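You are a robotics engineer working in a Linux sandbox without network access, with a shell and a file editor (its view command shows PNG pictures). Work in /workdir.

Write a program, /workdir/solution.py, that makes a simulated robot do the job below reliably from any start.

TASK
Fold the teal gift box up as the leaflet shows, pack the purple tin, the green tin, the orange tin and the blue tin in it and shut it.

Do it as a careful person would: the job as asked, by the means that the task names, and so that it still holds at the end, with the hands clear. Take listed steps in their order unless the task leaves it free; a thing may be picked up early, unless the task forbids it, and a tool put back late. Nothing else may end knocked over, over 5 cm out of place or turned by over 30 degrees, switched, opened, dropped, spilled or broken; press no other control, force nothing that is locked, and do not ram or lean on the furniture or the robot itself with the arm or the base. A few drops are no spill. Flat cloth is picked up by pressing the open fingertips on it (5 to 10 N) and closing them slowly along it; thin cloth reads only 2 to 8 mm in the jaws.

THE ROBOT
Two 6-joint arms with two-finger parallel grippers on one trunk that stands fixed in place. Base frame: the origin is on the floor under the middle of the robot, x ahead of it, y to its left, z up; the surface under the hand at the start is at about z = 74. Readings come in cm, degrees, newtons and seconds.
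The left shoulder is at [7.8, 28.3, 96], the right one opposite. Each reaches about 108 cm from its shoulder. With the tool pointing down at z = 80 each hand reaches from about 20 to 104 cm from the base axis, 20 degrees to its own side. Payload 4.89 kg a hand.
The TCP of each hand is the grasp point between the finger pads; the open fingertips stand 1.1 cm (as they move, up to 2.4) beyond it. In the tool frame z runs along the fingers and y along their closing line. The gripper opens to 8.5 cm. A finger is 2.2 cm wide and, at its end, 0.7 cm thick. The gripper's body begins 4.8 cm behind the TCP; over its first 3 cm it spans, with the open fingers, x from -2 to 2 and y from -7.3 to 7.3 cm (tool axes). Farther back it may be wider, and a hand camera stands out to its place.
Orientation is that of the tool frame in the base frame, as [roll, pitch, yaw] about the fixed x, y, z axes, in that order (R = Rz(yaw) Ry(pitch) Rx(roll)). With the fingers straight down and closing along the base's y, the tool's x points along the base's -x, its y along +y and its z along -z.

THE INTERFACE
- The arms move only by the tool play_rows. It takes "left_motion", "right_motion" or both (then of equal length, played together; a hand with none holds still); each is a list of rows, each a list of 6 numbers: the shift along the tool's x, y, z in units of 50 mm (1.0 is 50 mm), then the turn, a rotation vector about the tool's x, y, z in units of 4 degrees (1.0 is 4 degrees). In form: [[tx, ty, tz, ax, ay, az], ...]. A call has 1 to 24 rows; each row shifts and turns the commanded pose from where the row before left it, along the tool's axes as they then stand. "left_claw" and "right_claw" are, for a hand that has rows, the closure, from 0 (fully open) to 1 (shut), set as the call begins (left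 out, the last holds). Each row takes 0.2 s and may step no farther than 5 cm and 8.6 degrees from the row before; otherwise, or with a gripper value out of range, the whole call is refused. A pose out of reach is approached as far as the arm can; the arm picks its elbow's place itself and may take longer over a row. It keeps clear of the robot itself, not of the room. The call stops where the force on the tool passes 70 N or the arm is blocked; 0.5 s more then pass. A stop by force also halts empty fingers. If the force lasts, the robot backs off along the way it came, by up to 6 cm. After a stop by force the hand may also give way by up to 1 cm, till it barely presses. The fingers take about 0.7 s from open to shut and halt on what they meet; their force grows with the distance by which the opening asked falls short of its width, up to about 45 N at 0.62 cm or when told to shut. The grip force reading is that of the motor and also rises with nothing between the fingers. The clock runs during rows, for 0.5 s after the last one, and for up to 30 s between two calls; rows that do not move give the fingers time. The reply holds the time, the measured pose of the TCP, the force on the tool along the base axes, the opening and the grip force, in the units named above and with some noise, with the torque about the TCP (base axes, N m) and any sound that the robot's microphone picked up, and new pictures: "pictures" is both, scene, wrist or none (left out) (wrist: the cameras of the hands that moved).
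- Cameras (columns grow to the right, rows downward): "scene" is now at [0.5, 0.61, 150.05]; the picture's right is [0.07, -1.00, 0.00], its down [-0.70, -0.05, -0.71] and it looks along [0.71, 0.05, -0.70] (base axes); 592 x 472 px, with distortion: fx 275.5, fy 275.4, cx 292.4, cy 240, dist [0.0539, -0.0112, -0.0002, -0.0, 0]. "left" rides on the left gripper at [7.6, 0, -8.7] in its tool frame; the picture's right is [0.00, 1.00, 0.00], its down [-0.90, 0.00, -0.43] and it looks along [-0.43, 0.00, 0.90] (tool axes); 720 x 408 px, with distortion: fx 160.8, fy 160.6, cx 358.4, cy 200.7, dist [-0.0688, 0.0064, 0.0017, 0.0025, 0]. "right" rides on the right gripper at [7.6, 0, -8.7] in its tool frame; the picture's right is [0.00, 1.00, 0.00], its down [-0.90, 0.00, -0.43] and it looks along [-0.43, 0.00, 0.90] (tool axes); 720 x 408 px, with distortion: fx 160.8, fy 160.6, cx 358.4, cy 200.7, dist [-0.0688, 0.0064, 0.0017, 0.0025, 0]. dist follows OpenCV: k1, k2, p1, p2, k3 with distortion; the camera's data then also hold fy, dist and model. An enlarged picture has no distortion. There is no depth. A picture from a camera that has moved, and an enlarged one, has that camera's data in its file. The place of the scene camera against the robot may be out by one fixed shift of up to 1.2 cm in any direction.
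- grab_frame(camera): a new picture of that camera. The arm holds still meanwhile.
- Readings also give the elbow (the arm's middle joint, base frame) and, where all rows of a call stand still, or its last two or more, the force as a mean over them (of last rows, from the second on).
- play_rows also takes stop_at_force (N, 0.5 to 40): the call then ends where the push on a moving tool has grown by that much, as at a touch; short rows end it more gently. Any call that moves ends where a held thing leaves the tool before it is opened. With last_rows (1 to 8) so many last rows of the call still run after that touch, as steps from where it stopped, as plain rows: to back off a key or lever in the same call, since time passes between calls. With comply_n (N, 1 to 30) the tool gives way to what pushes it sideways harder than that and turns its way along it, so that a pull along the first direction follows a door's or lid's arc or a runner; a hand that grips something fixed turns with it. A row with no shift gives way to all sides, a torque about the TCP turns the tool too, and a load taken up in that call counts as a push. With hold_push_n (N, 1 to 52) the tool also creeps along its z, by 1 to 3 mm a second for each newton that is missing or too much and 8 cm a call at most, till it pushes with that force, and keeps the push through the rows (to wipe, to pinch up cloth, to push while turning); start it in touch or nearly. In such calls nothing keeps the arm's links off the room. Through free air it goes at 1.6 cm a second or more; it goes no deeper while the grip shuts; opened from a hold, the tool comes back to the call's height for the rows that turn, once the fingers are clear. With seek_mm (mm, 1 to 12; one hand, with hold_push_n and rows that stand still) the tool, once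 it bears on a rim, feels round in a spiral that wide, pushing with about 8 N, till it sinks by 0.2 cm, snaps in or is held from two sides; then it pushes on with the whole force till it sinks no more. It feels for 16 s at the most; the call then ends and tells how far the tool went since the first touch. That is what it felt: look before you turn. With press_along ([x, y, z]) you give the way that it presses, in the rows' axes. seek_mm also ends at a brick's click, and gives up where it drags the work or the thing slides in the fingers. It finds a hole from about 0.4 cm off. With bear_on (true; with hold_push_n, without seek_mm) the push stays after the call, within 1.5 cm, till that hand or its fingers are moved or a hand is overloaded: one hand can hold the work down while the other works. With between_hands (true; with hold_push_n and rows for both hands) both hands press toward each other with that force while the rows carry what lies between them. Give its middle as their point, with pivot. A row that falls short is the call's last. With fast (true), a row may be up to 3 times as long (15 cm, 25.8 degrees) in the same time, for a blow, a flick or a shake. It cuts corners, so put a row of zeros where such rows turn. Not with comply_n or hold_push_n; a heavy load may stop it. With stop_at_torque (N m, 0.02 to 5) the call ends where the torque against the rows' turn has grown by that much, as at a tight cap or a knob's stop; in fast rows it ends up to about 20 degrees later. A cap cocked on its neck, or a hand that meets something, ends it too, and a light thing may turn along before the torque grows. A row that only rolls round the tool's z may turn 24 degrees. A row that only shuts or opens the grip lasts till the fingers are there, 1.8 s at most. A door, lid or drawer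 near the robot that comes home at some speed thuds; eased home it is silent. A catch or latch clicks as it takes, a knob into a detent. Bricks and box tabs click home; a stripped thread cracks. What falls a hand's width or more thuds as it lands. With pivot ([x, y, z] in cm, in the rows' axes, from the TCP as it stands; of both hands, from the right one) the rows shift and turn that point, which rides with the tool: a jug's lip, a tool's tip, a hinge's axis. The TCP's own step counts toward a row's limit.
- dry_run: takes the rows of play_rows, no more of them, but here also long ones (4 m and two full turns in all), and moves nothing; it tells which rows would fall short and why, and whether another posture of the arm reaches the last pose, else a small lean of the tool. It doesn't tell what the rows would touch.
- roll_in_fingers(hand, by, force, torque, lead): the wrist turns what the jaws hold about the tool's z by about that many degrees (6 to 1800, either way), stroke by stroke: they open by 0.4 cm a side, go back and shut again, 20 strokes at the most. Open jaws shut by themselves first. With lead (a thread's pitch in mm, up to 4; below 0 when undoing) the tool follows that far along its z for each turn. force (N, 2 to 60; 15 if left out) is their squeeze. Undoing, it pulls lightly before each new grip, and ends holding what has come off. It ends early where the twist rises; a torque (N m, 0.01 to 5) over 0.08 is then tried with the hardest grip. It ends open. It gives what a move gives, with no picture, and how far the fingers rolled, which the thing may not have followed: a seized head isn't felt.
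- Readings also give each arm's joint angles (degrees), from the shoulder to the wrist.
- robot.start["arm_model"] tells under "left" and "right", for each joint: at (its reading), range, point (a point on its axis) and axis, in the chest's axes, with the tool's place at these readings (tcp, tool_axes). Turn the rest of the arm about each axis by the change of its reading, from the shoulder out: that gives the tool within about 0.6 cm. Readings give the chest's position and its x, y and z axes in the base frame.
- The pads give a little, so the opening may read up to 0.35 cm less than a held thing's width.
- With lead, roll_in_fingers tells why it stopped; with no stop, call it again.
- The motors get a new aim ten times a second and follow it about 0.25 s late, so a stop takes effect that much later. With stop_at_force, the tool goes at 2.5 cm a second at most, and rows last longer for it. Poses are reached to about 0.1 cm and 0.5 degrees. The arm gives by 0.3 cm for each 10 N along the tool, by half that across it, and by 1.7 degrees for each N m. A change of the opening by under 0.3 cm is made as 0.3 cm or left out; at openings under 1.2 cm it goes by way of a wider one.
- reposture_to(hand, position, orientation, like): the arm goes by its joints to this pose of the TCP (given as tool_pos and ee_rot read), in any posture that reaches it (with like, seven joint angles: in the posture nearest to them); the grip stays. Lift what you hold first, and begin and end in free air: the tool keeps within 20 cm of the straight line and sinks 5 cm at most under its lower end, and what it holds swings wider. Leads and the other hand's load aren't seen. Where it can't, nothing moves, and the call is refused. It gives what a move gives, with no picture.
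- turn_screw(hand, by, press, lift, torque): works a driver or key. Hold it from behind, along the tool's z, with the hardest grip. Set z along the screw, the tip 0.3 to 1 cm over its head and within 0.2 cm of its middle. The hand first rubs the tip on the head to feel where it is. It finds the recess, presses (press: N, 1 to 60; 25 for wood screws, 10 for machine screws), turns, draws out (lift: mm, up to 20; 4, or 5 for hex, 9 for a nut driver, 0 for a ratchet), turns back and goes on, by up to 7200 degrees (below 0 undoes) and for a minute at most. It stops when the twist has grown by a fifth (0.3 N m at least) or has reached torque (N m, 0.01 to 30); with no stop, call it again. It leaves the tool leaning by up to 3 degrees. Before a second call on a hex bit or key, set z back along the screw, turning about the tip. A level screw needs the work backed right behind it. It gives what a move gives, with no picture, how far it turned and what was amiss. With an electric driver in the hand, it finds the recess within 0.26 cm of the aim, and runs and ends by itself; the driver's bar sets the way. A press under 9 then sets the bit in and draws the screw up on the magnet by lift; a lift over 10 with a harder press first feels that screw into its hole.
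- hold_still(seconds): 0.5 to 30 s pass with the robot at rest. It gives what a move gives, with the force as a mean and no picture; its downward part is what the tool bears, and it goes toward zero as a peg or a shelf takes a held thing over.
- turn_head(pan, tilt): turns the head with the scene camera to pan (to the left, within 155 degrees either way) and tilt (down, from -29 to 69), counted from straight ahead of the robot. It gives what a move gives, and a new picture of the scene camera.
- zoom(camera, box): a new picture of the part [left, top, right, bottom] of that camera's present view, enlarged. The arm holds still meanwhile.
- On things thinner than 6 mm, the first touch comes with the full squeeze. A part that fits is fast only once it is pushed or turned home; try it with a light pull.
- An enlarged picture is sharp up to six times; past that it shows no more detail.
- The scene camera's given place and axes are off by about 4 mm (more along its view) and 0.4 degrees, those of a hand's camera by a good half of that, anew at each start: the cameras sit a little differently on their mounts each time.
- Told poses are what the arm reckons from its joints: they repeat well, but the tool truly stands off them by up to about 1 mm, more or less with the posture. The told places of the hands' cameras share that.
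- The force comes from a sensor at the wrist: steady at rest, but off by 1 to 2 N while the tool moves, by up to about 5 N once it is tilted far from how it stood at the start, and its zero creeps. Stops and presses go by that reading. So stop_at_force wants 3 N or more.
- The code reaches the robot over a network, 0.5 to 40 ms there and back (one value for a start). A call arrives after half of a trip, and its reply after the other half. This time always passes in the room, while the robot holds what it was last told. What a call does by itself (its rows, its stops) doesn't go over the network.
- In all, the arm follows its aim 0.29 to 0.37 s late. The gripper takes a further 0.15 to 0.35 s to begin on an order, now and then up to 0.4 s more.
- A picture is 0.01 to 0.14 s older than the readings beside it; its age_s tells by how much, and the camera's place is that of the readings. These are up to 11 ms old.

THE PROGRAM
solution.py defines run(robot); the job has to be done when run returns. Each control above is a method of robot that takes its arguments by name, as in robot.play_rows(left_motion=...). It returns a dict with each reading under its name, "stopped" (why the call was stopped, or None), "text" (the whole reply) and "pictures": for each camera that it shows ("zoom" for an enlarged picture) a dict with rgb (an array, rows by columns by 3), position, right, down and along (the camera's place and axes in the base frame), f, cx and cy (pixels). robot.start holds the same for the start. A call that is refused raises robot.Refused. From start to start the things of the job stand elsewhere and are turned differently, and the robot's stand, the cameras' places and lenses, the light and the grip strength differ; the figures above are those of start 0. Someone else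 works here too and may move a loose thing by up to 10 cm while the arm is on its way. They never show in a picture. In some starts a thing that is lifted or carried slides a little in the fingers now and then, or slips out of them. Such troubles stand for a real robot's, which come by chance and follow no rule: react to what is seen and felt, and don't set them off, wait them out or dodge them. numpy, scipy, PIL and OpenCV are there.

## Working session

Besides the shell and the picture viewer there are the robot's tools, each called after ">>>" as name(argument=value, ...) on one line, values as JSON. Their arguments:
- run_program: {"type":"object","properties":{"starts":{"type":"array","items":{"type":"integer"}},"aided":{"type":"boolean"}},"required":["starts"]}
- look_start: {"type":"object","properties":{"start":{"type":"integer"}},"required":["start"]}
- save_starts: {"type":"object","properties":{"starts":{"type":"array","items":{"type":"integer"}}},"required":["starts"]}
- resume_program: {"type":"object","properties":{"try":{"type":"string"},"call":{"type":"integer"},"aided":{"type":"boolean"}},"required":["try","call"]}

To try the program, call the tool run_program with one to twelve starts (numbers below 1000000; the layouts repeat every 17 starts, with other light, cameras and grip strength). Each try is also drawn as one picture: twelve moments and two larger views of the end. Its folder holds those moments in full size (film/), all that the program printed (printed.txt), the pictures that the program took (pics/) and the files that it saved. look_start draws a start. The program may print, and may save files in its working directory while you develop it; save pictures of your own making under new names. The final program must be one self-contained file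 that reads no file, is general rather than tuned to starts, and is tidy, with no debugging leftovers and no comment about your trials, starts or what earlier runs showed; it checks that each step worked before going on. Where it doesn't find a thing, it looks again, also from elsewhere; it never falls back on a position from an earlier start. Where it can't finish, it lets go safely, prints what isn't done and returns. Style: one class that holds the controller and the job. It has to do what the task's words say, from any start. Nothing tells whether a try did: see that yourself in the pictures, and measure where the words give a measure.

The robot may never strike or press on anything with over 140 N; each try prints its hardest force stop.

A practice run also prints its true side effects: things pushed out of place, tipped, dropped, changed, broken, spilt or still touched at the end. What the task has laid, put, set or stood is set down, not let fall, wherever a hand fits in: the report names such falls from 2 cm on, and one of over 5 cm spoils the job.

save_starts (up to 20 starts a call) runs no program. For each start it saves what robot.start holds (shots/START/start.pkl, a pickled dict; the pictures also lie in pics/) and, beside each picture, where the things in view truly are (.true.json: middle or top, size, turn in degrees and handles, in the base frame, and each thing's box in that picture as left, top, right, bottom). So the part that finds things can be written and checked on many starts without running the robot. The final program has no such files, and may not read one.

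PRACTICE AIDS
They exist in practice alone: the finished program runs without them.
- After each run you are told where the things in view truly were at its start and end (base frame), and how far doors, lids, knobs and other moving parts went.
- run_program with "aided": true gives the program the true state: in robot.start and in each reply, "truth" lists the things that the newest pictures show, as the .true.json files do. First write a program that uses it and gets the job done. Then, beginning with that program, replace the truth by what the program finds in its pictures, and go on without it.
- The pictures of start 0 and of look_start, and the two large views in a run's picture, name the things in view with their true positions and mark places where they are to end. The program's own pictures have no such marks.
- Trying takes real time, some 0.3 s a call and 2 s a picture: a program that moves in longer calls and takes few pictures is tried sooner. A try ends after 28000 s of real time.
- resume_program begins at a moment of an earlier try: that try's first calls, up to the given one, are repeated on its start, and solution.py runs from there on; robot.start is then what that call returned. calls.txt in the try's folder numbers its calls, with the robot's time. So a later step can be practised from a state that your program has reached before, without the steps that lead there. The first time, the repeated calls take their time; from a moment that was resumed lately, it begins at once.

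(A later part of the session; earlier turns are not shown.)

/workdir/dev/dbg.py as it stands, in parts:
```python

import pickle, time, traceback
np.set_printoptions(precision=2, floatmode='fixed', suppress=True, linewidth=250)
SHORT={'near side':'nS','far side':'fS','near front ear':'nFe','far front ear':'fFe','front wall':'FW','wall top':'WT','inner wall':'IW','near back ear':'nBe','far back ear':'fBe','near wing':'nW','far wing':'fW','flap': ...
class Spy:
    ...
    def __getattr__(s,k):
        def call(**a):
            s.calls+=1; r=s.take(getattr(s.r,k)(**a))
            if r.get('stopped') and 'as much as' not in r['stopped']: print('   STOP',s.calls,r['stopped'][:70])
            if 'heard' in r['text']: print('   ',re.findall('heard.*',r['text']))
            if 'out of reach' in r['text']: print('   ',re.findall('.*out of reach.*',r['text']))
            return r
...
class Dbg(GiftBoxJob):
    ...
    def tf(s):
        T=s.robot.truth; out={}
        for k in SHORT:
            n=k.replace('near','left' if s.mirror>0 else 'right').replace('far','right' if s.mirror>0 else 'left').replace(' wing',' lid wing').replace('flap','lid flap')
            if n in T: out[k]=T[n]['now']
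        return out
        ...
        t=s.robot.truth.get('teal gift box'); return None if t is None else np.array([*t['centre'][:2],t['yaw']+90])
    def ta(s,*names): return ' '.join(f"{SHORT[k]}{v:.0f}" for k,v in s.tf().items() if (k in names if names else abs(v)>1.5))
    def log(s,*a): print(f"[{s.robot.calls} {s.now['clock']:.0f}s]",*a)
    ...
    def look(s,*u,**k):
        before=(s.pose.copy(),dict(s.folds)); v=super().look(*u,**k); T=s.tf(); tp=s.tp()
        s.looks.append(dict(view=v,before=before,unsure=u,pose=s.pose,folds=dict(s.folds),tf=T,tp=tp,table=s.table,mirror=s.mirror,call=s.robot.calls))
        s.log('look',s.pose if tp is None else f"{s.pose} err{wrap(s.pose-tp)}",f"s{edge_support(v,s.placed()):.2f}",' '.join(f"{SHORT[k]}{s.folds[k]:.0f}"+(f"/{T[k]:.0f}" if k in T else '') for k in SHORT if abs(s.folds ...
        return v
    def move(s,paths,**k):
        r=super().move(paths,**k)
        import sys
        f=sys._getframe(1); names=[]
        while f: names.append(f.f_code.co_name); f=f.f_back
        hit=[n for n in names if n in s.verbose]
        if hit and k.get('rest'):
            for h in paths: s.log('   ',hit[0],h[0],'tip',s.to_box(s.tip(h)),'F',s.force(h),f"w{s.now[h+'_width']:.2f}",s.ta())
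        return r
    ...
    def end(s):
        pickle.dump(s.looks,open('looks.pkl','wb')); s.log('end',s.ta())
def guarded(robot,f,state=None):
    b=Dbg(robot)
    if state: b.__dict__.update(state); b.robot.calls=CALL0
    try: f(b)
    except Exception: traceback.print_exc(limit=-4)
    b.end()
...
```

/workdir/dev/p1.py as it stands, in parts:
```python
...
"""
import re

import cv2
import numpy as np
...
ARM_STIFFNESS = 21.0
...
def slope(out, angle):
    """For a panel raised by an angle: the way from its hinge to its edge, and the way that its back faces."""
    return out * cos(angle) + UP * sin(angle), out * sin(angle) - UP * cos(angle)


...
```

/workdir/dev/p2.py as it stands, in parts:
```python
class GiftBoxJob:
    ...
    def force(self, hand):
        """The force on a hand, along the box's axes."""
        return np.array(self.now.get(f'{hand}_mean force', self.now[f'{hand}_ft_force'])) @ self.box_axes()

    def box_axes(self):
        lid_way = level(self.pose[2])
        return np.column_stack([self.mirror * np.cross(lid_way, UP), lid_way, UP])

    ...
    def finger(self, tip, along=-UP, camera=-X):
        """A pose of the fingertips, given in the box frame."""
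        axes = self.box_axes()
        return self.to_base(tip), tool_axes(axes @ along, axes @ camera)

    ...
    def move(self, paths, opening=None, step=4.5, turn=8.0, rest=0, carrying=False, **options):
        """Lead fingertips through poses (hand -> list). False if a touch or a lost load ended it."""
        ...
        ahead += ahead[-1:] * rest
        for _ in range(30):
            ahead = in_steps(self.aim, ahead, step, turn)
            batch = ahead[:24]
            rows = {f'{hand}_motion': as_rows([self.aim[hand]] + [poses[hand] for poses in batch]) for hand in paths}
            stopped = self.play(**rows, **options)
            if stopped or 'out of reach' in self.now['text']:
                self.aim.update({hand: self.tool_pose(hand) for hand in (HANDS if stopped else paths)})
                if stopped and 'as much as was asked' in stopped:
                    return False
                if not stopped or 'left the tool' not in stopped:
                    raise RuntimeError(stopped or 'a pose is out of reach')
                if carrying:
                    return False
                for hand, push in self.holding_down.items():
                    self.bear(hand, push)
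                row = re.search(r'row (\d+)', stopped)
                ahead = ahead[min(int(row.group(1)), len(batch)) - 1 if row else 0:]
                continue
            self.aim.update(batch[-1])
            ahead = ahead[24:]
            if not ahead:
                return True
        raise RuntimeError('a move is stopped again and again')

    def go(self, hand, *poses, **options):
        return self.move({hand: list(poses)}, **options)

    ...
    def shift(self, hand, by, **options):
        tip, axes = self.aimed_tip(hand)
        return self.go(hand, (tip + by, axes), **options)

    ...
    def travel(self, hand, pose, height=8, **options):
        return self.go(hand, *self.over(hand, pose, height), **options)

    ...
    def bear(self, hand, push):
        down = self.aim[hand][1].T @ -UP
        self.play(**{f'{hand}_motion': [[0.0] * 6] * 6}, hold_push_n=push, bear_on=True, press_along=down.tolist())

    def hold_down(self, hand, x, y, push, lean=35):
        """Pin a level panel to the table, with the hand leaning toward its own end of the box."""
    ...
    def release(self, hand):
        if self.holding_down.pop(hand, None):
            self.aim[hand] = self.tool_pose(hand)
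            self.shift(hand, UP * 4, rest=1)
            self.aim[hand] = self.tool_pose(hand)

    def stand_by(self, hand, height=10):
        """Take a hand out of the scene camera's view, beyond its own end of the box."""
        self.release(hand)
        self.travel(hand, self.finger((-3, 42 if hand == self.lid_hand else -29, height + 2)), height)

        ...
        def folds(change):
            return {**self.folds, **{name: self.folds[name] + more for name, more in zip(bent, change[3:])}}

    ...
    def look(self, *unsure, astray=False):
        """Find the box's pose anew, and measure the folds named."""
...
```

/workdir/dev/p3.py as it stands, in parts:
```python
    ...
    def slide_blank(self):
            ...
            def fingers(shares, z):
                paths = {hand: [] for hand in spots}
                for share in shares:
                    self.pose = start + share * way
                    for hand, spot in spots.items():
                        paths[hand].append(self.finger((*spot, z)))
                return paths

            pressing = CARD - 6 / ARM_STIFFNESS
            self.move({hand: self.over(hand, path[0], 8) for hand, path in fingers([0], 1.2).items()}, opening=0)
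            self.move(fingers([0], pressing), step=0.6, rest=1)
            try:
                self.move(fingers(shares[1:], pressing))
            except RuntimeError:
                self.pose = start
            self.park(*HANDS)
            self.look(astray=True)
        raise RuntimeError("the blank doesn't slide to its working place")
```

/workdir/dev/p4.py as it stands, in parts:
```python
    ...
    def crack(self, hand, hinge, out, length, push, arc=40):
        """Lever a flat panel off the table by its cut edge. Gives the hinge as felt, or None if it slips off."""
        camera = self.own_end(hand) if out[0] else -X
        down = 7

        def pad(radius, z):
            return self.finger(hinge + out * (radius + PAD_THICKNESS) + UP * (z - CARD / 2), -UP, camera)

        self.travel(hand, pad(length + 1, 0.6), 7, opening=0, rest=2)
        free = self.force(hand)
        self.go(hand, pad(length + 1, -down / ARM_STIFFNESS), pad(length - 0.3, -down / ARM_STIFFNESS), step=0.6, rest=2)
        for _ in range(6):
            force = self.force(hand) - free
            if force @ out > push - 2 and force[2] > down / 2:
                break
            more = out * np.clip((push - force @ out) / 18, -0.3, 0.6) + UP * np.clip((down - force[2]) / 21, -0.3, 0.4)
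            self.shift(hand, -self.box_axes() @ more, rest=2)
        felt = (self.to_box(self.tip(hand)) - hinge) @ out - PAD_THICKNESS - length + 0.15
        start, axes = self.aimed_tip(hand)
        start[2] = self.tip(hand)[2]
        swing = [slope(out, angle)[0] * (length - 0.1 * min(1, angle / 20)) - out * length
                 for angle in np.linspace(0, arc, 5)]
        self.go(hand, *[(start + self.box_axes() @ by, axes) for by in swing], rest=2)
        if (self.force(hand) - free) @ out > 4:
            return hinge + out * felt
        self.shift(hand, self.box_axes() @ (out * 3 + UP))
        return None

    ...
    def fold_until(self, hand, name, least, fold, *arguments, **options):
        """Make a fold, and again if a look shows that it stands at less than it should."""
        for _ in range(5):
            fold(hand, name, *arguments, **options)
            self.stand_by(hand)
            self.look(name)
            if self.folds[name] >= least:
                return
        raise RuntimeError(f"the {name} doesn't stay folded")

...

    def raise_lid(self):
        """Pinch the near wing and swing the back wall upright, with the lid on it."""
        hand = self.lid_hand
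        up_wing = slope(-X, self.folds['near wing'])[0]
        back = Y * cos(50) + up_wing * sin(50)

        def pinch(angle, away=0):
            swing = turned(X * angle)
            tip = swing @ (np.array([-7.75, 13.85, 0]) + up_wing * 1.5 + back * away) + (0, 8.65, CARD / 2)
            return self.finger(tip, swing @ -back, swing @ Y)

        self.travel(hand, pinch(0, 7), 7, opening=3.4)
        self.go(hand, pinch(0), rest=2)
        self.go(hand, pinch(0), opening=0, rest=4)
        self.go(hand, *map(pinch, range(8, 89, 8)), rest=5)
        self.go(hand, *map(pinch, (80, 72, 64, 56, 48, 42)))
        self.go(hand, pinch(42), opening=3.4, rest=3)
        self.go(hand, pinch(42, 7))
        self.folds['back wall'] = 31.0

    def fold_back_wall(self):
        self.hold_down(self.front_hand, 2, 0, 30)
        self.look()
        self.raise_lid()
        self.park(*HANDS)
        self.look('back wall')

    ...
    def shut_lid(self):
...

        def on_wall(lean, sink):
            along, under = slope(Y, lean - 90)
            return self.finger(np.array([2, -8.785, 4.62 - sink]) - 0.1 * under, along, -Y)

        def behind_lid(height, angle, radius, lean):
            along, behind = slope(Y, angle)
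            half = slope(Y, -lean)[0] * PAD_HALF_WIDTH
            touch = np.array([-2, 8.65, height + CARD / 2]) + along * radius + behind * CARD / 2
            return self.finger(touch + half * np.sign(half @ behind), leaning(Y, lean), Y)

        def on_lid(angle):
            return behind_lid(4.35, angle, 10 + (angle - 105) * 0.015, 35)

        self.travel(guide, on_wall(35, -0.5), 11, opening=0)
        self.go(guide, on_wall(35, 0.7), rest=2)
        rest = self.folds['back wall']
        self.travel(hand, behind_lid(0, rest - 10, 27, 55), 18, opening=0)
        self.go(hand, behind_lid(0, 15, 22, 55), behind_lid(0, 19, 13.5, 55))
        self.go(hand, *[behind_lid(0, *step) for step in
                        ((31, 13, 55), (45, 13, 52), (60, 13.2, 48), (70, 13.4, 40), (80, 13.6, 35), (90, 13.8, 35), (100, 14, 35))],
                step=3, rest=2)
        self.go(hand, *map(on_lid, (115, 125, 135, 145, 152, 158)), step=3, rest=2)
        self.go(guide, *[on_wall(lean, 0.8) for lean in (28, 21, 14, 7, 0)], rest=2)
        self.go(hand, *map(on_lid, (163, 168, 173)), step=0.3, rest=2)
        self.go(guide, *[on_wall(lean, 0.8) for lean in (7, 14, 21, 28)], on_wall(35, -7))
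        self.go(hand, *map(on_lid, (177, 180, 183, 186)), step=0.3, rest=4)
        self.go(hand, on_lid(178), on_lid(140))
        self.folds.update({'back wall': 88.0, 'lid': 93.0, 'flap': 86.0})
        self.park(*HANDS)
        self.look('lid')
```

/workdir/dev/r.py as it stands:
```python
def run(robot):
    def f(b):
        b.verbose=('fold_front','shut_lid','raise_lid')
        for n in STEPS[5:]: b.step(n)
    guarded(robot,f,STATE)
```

View /workdir/pics/a.png

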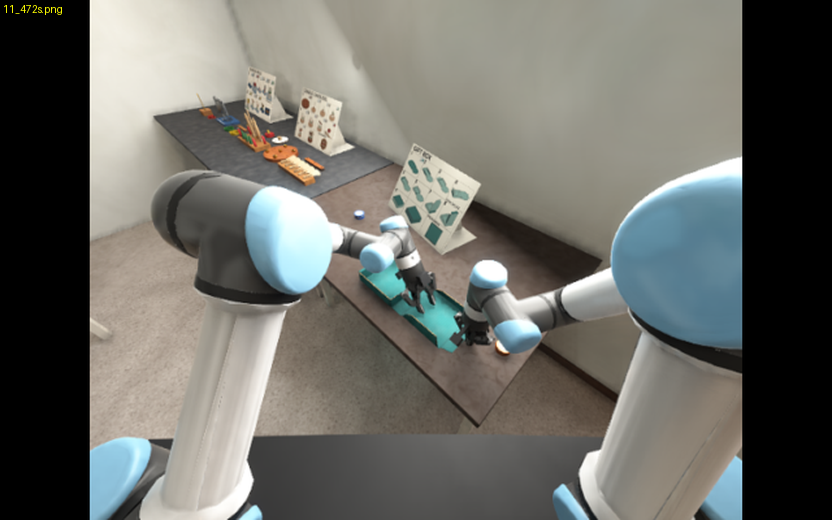

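```bash
cd /workdir/dev; python3 - <<'E'
s=open('p4.py').read()
s=s.replace('''        self.travel(hand, pad(length + 1, 0.6), 7, opening=0, rest=2)
        free = self.force(hand)
        self.go(hand, pad(length + 1, -down / ARM_STIFFNESS), pad(length - 0.3, -down / ARM_STIFFNESS), step=0.6, rest=2)
''','''        self.travel(hand, pad(length + 0.6, 0.6), 7, opening=0, rest=2)
        free = self.force(hand)
        self.go(hand, pad(length + 0.6, 0.1), pad(length + 0.3, 0), pad(length, -0.1),
                pad(length - 0.4, -down / ARM_STIFFNESS), step=0.15, rest=2)
''')
s=s.replace("self.shift(hand, -self.box_axes() @ more, rest=2)","self.shift(hand, -self.box_axes() @ more, step=0.2, rest=2)")
s=s.replace('''            fold(hand, name, *arguments, **options)
            self.stand_by(hand)''','''            with suppress(RuntimeError):
                fold(hand, name, *arguments, **options)
            self.stand_by(hand)''')
open('p4.py','w').write(s)
s=open('p3.py').read()
s=s.replace('''            try:
                self.move(fingers(shares[1:], pressing))
            except RuntimeError:
                self.pose = start
''','''            with suppress(RuntimeError):
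                self.move(fingers(shares[1:], pressing))
''')
open('p3.py','w').write(s)
s=open('p1.py').read()
s=s.replace("import re\n","import re\nfrom contextlib import suppress\n")
open('p1.py','w').write(s)
s=open('p2.py').read()
a=s.index("                if stopped and 'as much as was asked'"); b=s.index("                row = re.search")
s=s[:a]+'''                if stopped and ('as much as was asked' in stopped or carrying and 'left the tool' in stopped):
                    return False
                reason = stopped or 'a pose is out of reach'
                for hand, push in self.holding_down.items():
                    self.bear(hand, push)
                if 'left the tool' not in reason:
                    raise RuntimeError(reason)
'''+s[b:]
open('p2.py','w').write(s)
s=open('dbg.py').read()
s=s.replace("if r.get('stopped') and 'as much as' not in r['stopped']: print('   STOP',s.calls,r['stopped'][:70])","if r.get('stopped') and 'as much as' not in r['stopped']: print('   STOP',s.calls,r['stopped'][11:62])")
s=s.replace("' '.join(f\"{SHORT[k]}{s.folds[k]:.0f}\"+(f\"/{T[k]:.0f}\" if k in T else '') for k in SHORT if abs(s.folds[k])>1.5 or abs(T.get(k,0))>1.5))","' '.join(f\"{SHORT[k]}{s.folds[k]:.0f}\"+(f\"/{T[k]:.0f}\" if k in T else '') for k in SHORT if k in u or abs(s.folds[k]-T.get(k,s.folds[k]))>9))")
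s=s.replace("""    def ta(s,*names): return ' '.join(f"{SHORT[k]}{v:.0f}" for k,v in s.tf().items() if (k in names if names else abs(v)>1.5))""",
"""    last={}
    def ta(s,every=False):
        T=s.tf(); out=' '.join(f"{SHORT[k]}{v:.0f}" for k,v in T.items() if (abs(v)>1.5 if every else abs(v-s.last.get(k,0))>1.5))
        Dbg.last={k:(v if abs(v-s.last.get(k,0))>1.5 else s.last.get(k,0)) for k,v in T.items()}; return out""").replace("s.log('end',s.ta())","s.log('end',s.ta(True))")
s=s.replace("s.log('   ',hit[0],h[0],'tip'","s.log(h[0],'tip'").replace("traceback.print_exc(limit=-4)","print('FAILED',[f'{t.name}:{t.lineno}' for t in traceback.extract_tb(sys.exc_info()[2])][2:],repr(sys.exc_info()[1]))").replace("import pickle, time, traceback","import pickle, time, traceback, sys").replace("        import sys\n","")
open('dbg.py','w').write(s)
E
python3 st.py 056_start16 181
sed -i "s/STEPS\[5:\]/STEPS[7:]/" r.py
./mk.sh p1.py p2.py p3.py p4.py dbg.py state.py r.py
```

```text
(no output)
```

>>> resume_program(try="056_start16", call=181, aided=true)

```text
start 16: the program ran to its end; ended at 518 s after 55 calls; force stops 0; side effects: wj box is still touched; wj box right dust is still touched; picture: runs/057_start16/film.png
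truly, at the start (base frame, cm): teal gift box middle [72.5, 7.2, 74.1], turned 86.0 degrees; purple tin middle [65.1, -11.7, 75.1], turned 47.0 degrees; teal gift box inside top [72.4, 7.2, 74.3], turned 86.0 degrees; green tin middle [89.9, 27.4, 75.1], turned 61.0 degrees; orange tin middle [57.3, -17.6, 75.1], turned 119.0 degrees; blue tin middle [104.9, 23.8, 75.1], turned 132.0 degrees; teal gift box right back ear middle [62.6, 18.3, 74.1], turned to 0.0 degrees (shut 90.0, open 0.0); teal gift box right lid wing middle [51.9, 18.2, 74.1], turned to 0.0 degrees (shut 90.0, open 0.0); teal gift box left side middle [71.7, -3.1, 74.1], turned to 0.0 degrees (shut 90.0, open 0.0); teal gift box right side middle [73.3, 17.5, 74.1], turned to 0.0 degrees (shut 90.0, open 0.0); teal gift box left back ear middle [61.0, -2.2, 74.1], turned to 0.0 degrees (shut 90.0, open 0.0); teal gift box left front ear middle [82.7, -3.9, 74.1], turned to -0.0 degrees (shut 90.0, open 0.0); teal gift box back wall middle [61.7, 8.0, 74.1], turned to -0.0 degrees (shut 90.0, open 0.0); teal gift box lid middle [51.5, 8.9, 74.1], turned to -0.0 degrees (shut 90.0, open 0.0); teal gift box left lid wing middle [50.5, -0.5, 74.1], turned to 0.0 degrees (shut 90.0, open 0.0); teal gift box right front ear middle [84.3, 16.6, 74.1], turned to -0.0 degrees (shut 90.0, open 0.0)
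truly, at the end (base frame, cm): teal gift box middle [65.8, 6.6, 74.1], turned 134.0 degrees; purple tin middle [47.5, -29.8, 75.1], turned 37.0 degrees; teal gift box inside top [65.7, 6.5, 74.3], turned 134.0 degrees; green tin middle [89.9, 27.4, 75.1], turned 61.0 degrees; orange tin middle [39.2, -27.0, 75.1], turned 119.0 degrees; teal gift box right lid wing middle [53.3, 4.9, 86.9], turned to 98.4 degrees (shut 90.0, open 0.0); teal gift box left side middle [71.5, 0.7, 76.3], turned to 89.0 degrees (shut 90.0, open 0.0); teal gift box inner wall middle [71.5, 12.2, 76.4], turned to 90.8 degrees (shut 90.0, open 0.0); teal gift box wall top middle [71.8, 12.4, 78.5], turned to 88.2 degrees (shut 90.0, open 0.0); teal gift box front wall middle [72.0, 12.7, 76.3], turned to 89.3 degrees (shut 90.0, open 0.0); teal gift box left front ear middle [75.6, 8.5, 76.3], turned to 89.5 degrees (shut 90.0, open 0.0); teal gift box lid middle [57.4, -1.5, 86.2], turned to 3.9 degrees (shut 90.0, open 0.0); teal gift box lid flap middle [56.7, -2.1, 95.6], turned to 46.3 degrees (shut 90.0, open 0.0); teal gift box right side middle [60.1, 12.5, 76.3], turned to 89.0 degrees (shut 90.0, open 0.0); teal gift box right front ear middle [68.0, 16.4, 76.3], turned to 89.5 degrees (shut 90.0, open 0.0); teal gift box left back ear middle [63.8, -3.4, 76.3], turned to 88.1 degrees (shut 90.0, open 0.0)
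truly, parts that move: teal gift box right back ear turns from 90 (shut) to 0 (open) degrees: 0 at the start, -0.5 to 150.4 on the way, 86.2 at the end; teal gift box right lid wing turns from 90 (shut) to 0 (open) degrees: 0 at the start, 0 to 167 on the way, 98.4 at the end; teal gift box left side turns from 90 (shut) to 0 (open) degrees: 0 at the start, 0 to 90 on the way, 89 at the end; teal gift box right side turns from 90 (shut) to 0 (open) degrees: 0 at the start, 0 to 90 on the way, 89 at the end; teal gift box left back ear turns from 90 (shut) to 0 (open) degrees: 0 at the start, -7.4 to 148.7 on the way, 88.1 at the end; teal gift box left front ear turns from 90 (shut) to 0 (open) degrees: -0 at the start, -0 to 111.4 on the way, 89.5 at the end; teal gift box back wall turns from 90 (shut) to 0 (open) degrees: -0 at the start, -0.2 to 0.6 on the way, 0.1 at the end; teal gift box lid turns from 90 (shut) to 0 (open) degrees: -0 at the start, -0.5 to 3.9 on the way, 3.9 at the end
   STOP 182 row 2 (left hand): the held thing left the tool; th
[187 400s] look [ 65.20   6.55 223.34] err[-0.10  0.05  0.34] s0.85 
[191 412s] crack felt -0.13 F [13.62  1.16  5.26]
[195 428s] held 8 F [ 0.51 -0.12  4.83] nS89 fS89 nFe90 fFe90 FW89 WT88 IW91 nBe86 fBe85 fW170
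[199 434s] look [ 65.31   6.54 222.94] err[-0.09  0.04 -0.06] s0.85 fW102/102
[206 451s] crack felt -0.71 F [-13.09   2.60   3.82]
[210 467s] held 8 F [ 1.07 -1.19  5.91] nW167 fW102
[214 472s] look [ 65.53   6.54 224.61] err[-0.07  0.04  0.61] s0.86 nW99/100
[218 484s] crack felt -0.08 F [ 0.06 13.45  7.19]
[225 498s] look [ 65.70   6.60 224.41] err[-0.00  0.00  0.41] s0.85 fl48/46
[225 498s] << crease_lid
   STOP 226 row 2 (left hand): the held thing left the tool; th
[231 506s] look [ 65.69   6.64 224.41] err[-0.01  0.04  0.41] s0.90 
[233 511s] r tip [-7.57 22.53  1.68] F [ 0.08 -0.21  0.55] w3.40 nW100 fl46
[234 513s] r tip [-7.47 22.54  1.63] F [1.92 0.19 0.68] w0.28 
    ['right hand out of reach, approached as far as the arm can: row 10 (row 10: the arm would meet the other arm; short by 0.8 cm and 3.0 degrees)']
FAILED ['step:1261', 'fold_back_wall:1134', 'raise_lid:1125', 'go:529', 'move:1253', 'move:518'] RuntimeError('a pose is out of reach')
[236 518s] end nS89 fS89 nFe90 fFe90 FW89 WT88 IW91 nBe86 fBe85 nW98 fW102 fl46 lid4
```

```bash
cd /workdir/dev; python3 - <<'E'
s=open('p4.py').read()
s=s.replace('''        self.go(hand, *map(pinch, range(8, 89, 8)), rest=5)
        self.go(hand, *map(pinch, (80, 72, 64, 56, 48, 42)))
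''','''        self.go(hand, *map(pinch, range(8, 73, 8)))
        with suppress(RuntimeError):
            self.go(hand, pinch(80), pinch(88), rest=8)
        self.go(hand, *map(pinch, (74, 66, 58, 50, 42)))
''')
s=s.replace('''        self.hold_down(self.front_hand, 2, 0, 30)
        self.look()
        self.raise_lid()
''','''        self.steady_front()
        self.look()
        self.raise_lid()
''')
s=s.replace('''    def raise_lid(self):''','''    def on_front_wall(self, lean, sink):
        """A pose of shut fingers on the front wall's top, from which they can tip upright to overhang it."""
        along, under = slope(Y, lean - 90)
        return self.finger(np.array([2, -8.785, 4.62 - sink]) - 0.1 * under, along, -Y)

    def steady_front(self):
        self.release(self.front_hand)
        self.travel(self.front_hand, self.on_front_wall(35, -0.5), 9, opening=0)
        self.go(self.front_hand, self.on_front_wall(35, 0.7), step=0.6, rest=2)

    def raise_lid(self):''')
a=s.index("        def on_wall(lean, sink):"); b=s.index("        def behind_lid")
s=s[:a]+s[b:]
s=s.replace('''        self.travel(guide, on_wall(35, -0.5), 11, opening=0)
        self.go(guide, on_wall(35, 0.7), rest=2)
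''','''        self.steady_front()
''').replace(" on_wall("," self.on_front_wall(").replace("[on_wall(","[self.on_front_wall(")
open('p4.py','w').write(s)
E
python3 st.py 057_start16 225
sed -i "s/STEPS\[7:\]/STEPS[8:]/" r.py
./mk.sh p1.py p2.py p3.py p4.py dbg.py state.py r.py
```

```text
(no output)
```

>>> resume_program(try="057_start16", call=225, aided=true)

```text
start 16: the program ran to its end; ended at 669 s after 95 calls; force stops 0; side effects: wj box front is still touched; wj box roll is still touched; picture: runs/058_start16/film.png
truly, at the start (base frame, cm): teal gift box middle [72.5, 7.2, 74.1], turned 86.0 degrees; purple tin middle [65.1, -11.7, 75.1], turned 47.0 degrees; teal gift box inside top [72.4, 7.2, 74.3], turned 86.0 degrees; green tin middle [89.9, 27.4, 75.1], turned 61.0 degrees; orange tin middle [57.3, -17.6, 75.1], turned 119.0 degrees; blue tin middle [104.9, 23.8, 75.1], turned 132.0 degrees; teal gift box right back ear middle [62.6, 18.3, 74.1], turned to 0.0 degrees (shut 90.0, open 0.0); teal gift box right lid wing middle [51.9, 18.2, 74.1], turned to 0.0 degrees (shut 90.0, open 0.0); teal gift box left side middle [71.7, -3.1, 74.1], turned to 0.0 degrees (shut 90.0, open 0.0); teal gift box right side middle [73.3, 17.5, 74.1], turned to 0.0 degrees (shut 90.0, open 0.0); teal gift box left back ear middle [61.0, -2.2, 74.1], turned to 0.0 degrees (shut 90.0, open 0.0); teal gift box left front ear middle [82.7, -3.9, 74.1], turned to -0.0 degrees (shut 90.0, open 0.0); teal gift box back wall middle [61.7, 8.0, 74.1], turned to -0.0 degrees (shut 90.0, open 0.0); teal gift box lid middle [51.5, 8.9, 74.1], turned to -0.0 degrees (shut 90.0, open 0.0); teal gift box left lid wing middle [50.5, -0.5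, 74.1], turned to 0.0 degrees (shut 90.0, open 0.0); teal gift box right front ear middle [84.3, 16.6, 74.1], turned to -0.0 degrees (shut 90.0, open 0.0)
truly, at the end (base frame, cm): teal gift box middle [65.6, 6.6, 74.1], turned 134.0 degrees; purple tin middle [65.4, 2.0, 75.4], turned -70.0 degrees; teal gift box inside top [65.5, 6.5, 74.3], turned 134.0 degrees; green tin middle [70.0, 6.5, 75.4], turned 70.0 degrees; orange tin middle [61.1, 6.6, 75.4], turned 95.0 degrees; blue tin middle [65.6, 10.7, 75.4], turned 53.0 degrees; teal gift box wall top middle [71.6, 12.4, 78.5], turned to 87.9 degrees (shut 90.0, open 0.0); teal gift box front wall middle [71.9, 12.6, 76.3], turned to 89.3 degrees (shut 90.0, open 0.0); teal gift box inner wall middle [71.4, 12.1, 76.4], turned to 91.1 degrees (shut 90.0, open 0.0); teal gift box left side middle [71.3, 0.7, 76.3], turned to 89.1 degrees (shut 90.0, open 0.0); teal gift box right side middle [60.0, 12.5, 76.3], turned to 89.0 degrees (shut 90.0, open 0.0); teal gift box left back ear middle [63.5, -3.5, 76.3], turned to 85.3 degrees (shut 90.0, open 0.0); teal gift box right back ear middle [55.6, 4.8, 76.3], turned to 86.2 degrees (shut 90.0, open 0.0); teal gift box back wall middle [58.0, -0.8, 75.1], turned to 26.2 degrees (shut 90.0, open 0.0); teal gift box left lid wing middle [56.8, -12.2, 81.1], turned to 101.4 degrees (shut 90.0, open 0.0); teal gift box lid middle [51.4, -7.3, 79.6], turned to -0.7 degrees (shut 90.0, open 0.0)
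truly, parts that move: teal gift box right back ear turns from 90 (shut) to 0 (open) degrees: 0 at the start, 0 to 88.6 on the way, 86.2 at the end; teal gift box right lid wing turns from 90 (shut) to 0 (open) degrees: 0 at the start, 0 to 167 on the way, 99 at the end; teal gift box left side turns from 90 (shut) to 0 (open) degrees: 0 at the start, 0 to 89.1 on the way, 89.1 at the end; teal gift box right side turns from 90 (shut) to 0 (open) degrees: 0 at the start, 0 to 89.1 on the way, 89 at the end; teal gift box left back ear turns from 90 (shut) to 0 (open) degrees: 0 at the start, 0 to 85.3 on the way, 85.3 at the end; teal gift box left front ear turns from 90 (shut) to 0 (open) degrees: -0 at the start, -0 to 90.9 on the way, 89.5 at the end; teal gift box back wall turns from 90 (shut) to 0 (open) degrees: -0 at the start, -0.2 to 26.2 on the way, 26.2 at the end; teal gift box lid turns from 90 (shut) to 0 (open) degrees: -0 at the start, -0.7 to 8.7 on the way, -0.7 at the end
   STOP 226 row 2 (left hand): the held thing left the tool; th
[230 504s] look [ 65.71   6.63 224.37] err[0.01 0.03 0.37] s0.91 
[232 510s] r tip [-7.52 22.52  1.54] F [-0.07 -0.23  0.51] w3.40 nS89 fS89 nFe90 fFe90 FW89 WT88 IW91 nBe86 fBe85 nW100 fW102 fl46
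[233 512s] r tip [-7.55 22.48  1.55] F [0.08 0.62 0.69] w0.28 
    ['right hand out of reach, approached as far as the arm can: row 2 (row 2: the arm would meet the other arm; short by 1.5 cm and 5.0 degrees)']
[237 518s] r tip [-7.55 17.84 10.44] F [ 0.55 -0.51  0.35] w3.40 
[241 528s] look [ 65.65   6.68 224.12] err[0.05 0.08 0.12] s0.89 BW26/-0
[241 528s] << fold_back_wall
[242 528s] look [ 65.66   6.67 224.13] err[0.06 0.07 0.13] s0.89 BW26/-0
[250 538s] pick purple [ 47.58 -29.42] ('right', 15) 4.6
[258 557s] look [ 65.67   6.68 224.14] err[0.07 0.08 0.14] s0.89 
[266 568s] pick green [90.03 27.28] ('left', 15) 4.6
[273 583s] look [ 65.66   6.68 224.13] err[0.06 0.08 0.13] s0.89 
[281 593s] pick orange [ 39.04 -26.68] ('right', 15) 4.55
[289 611s] look [ 65.69   6.68 224.13] err[-0.01  0.08  0.13] s0.89 
[297 622s] pick blue [104.91  23.61] ('left', 35) 4.55
[311 646s] pick blue [89.75 18.45] ('left', 15) 4.55
[317 660s] << pack_tins
[319 667s] l tip [ 2.01 -8.73  4.40] F [-1.75 -1.15  9.19] w0.00 BW26
    ["right hand out of reach, approached as far as the arm can: row 9 (row 9: the arm would meet the robot's body; short by 3.2 cm and 7.0 degrees)"]
FAILED ['step:1268', 'shut_lid:1199', 'travel:551', 'go:529', 'move:1260', 'move:518'] RuntimeError('a pose is out of reach')
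[320 669s] end nS89 fS89 nFe90 fFe90 FW89 WT88 IW91 nBe86 fBe85 nW99 fW101 fl46 BW26
```

```bash
cd /workdir; ls; ls dev; wc -l dev/p*.py dev/dbg.py
```

```text
__pycache__
dev
pics
runs
shots
solution.py
start0
base.py
dbg.py
e1.py
e2.py
e3.py
e4.py
f1.py
f2.py
kin.py
lk.py
m.py
mk.sh
old
p1.py
p2.py
p3.py
p4.py
r.py
st.py
state.py
t1.py
t2.py
t3.py
t4.py
t5.py
  432 dev/p1.py
  297 dev/p2.py
  192 dev/p3.py
  291 dev/p4.py
   74 dev/dbg.py
 1286 total
```

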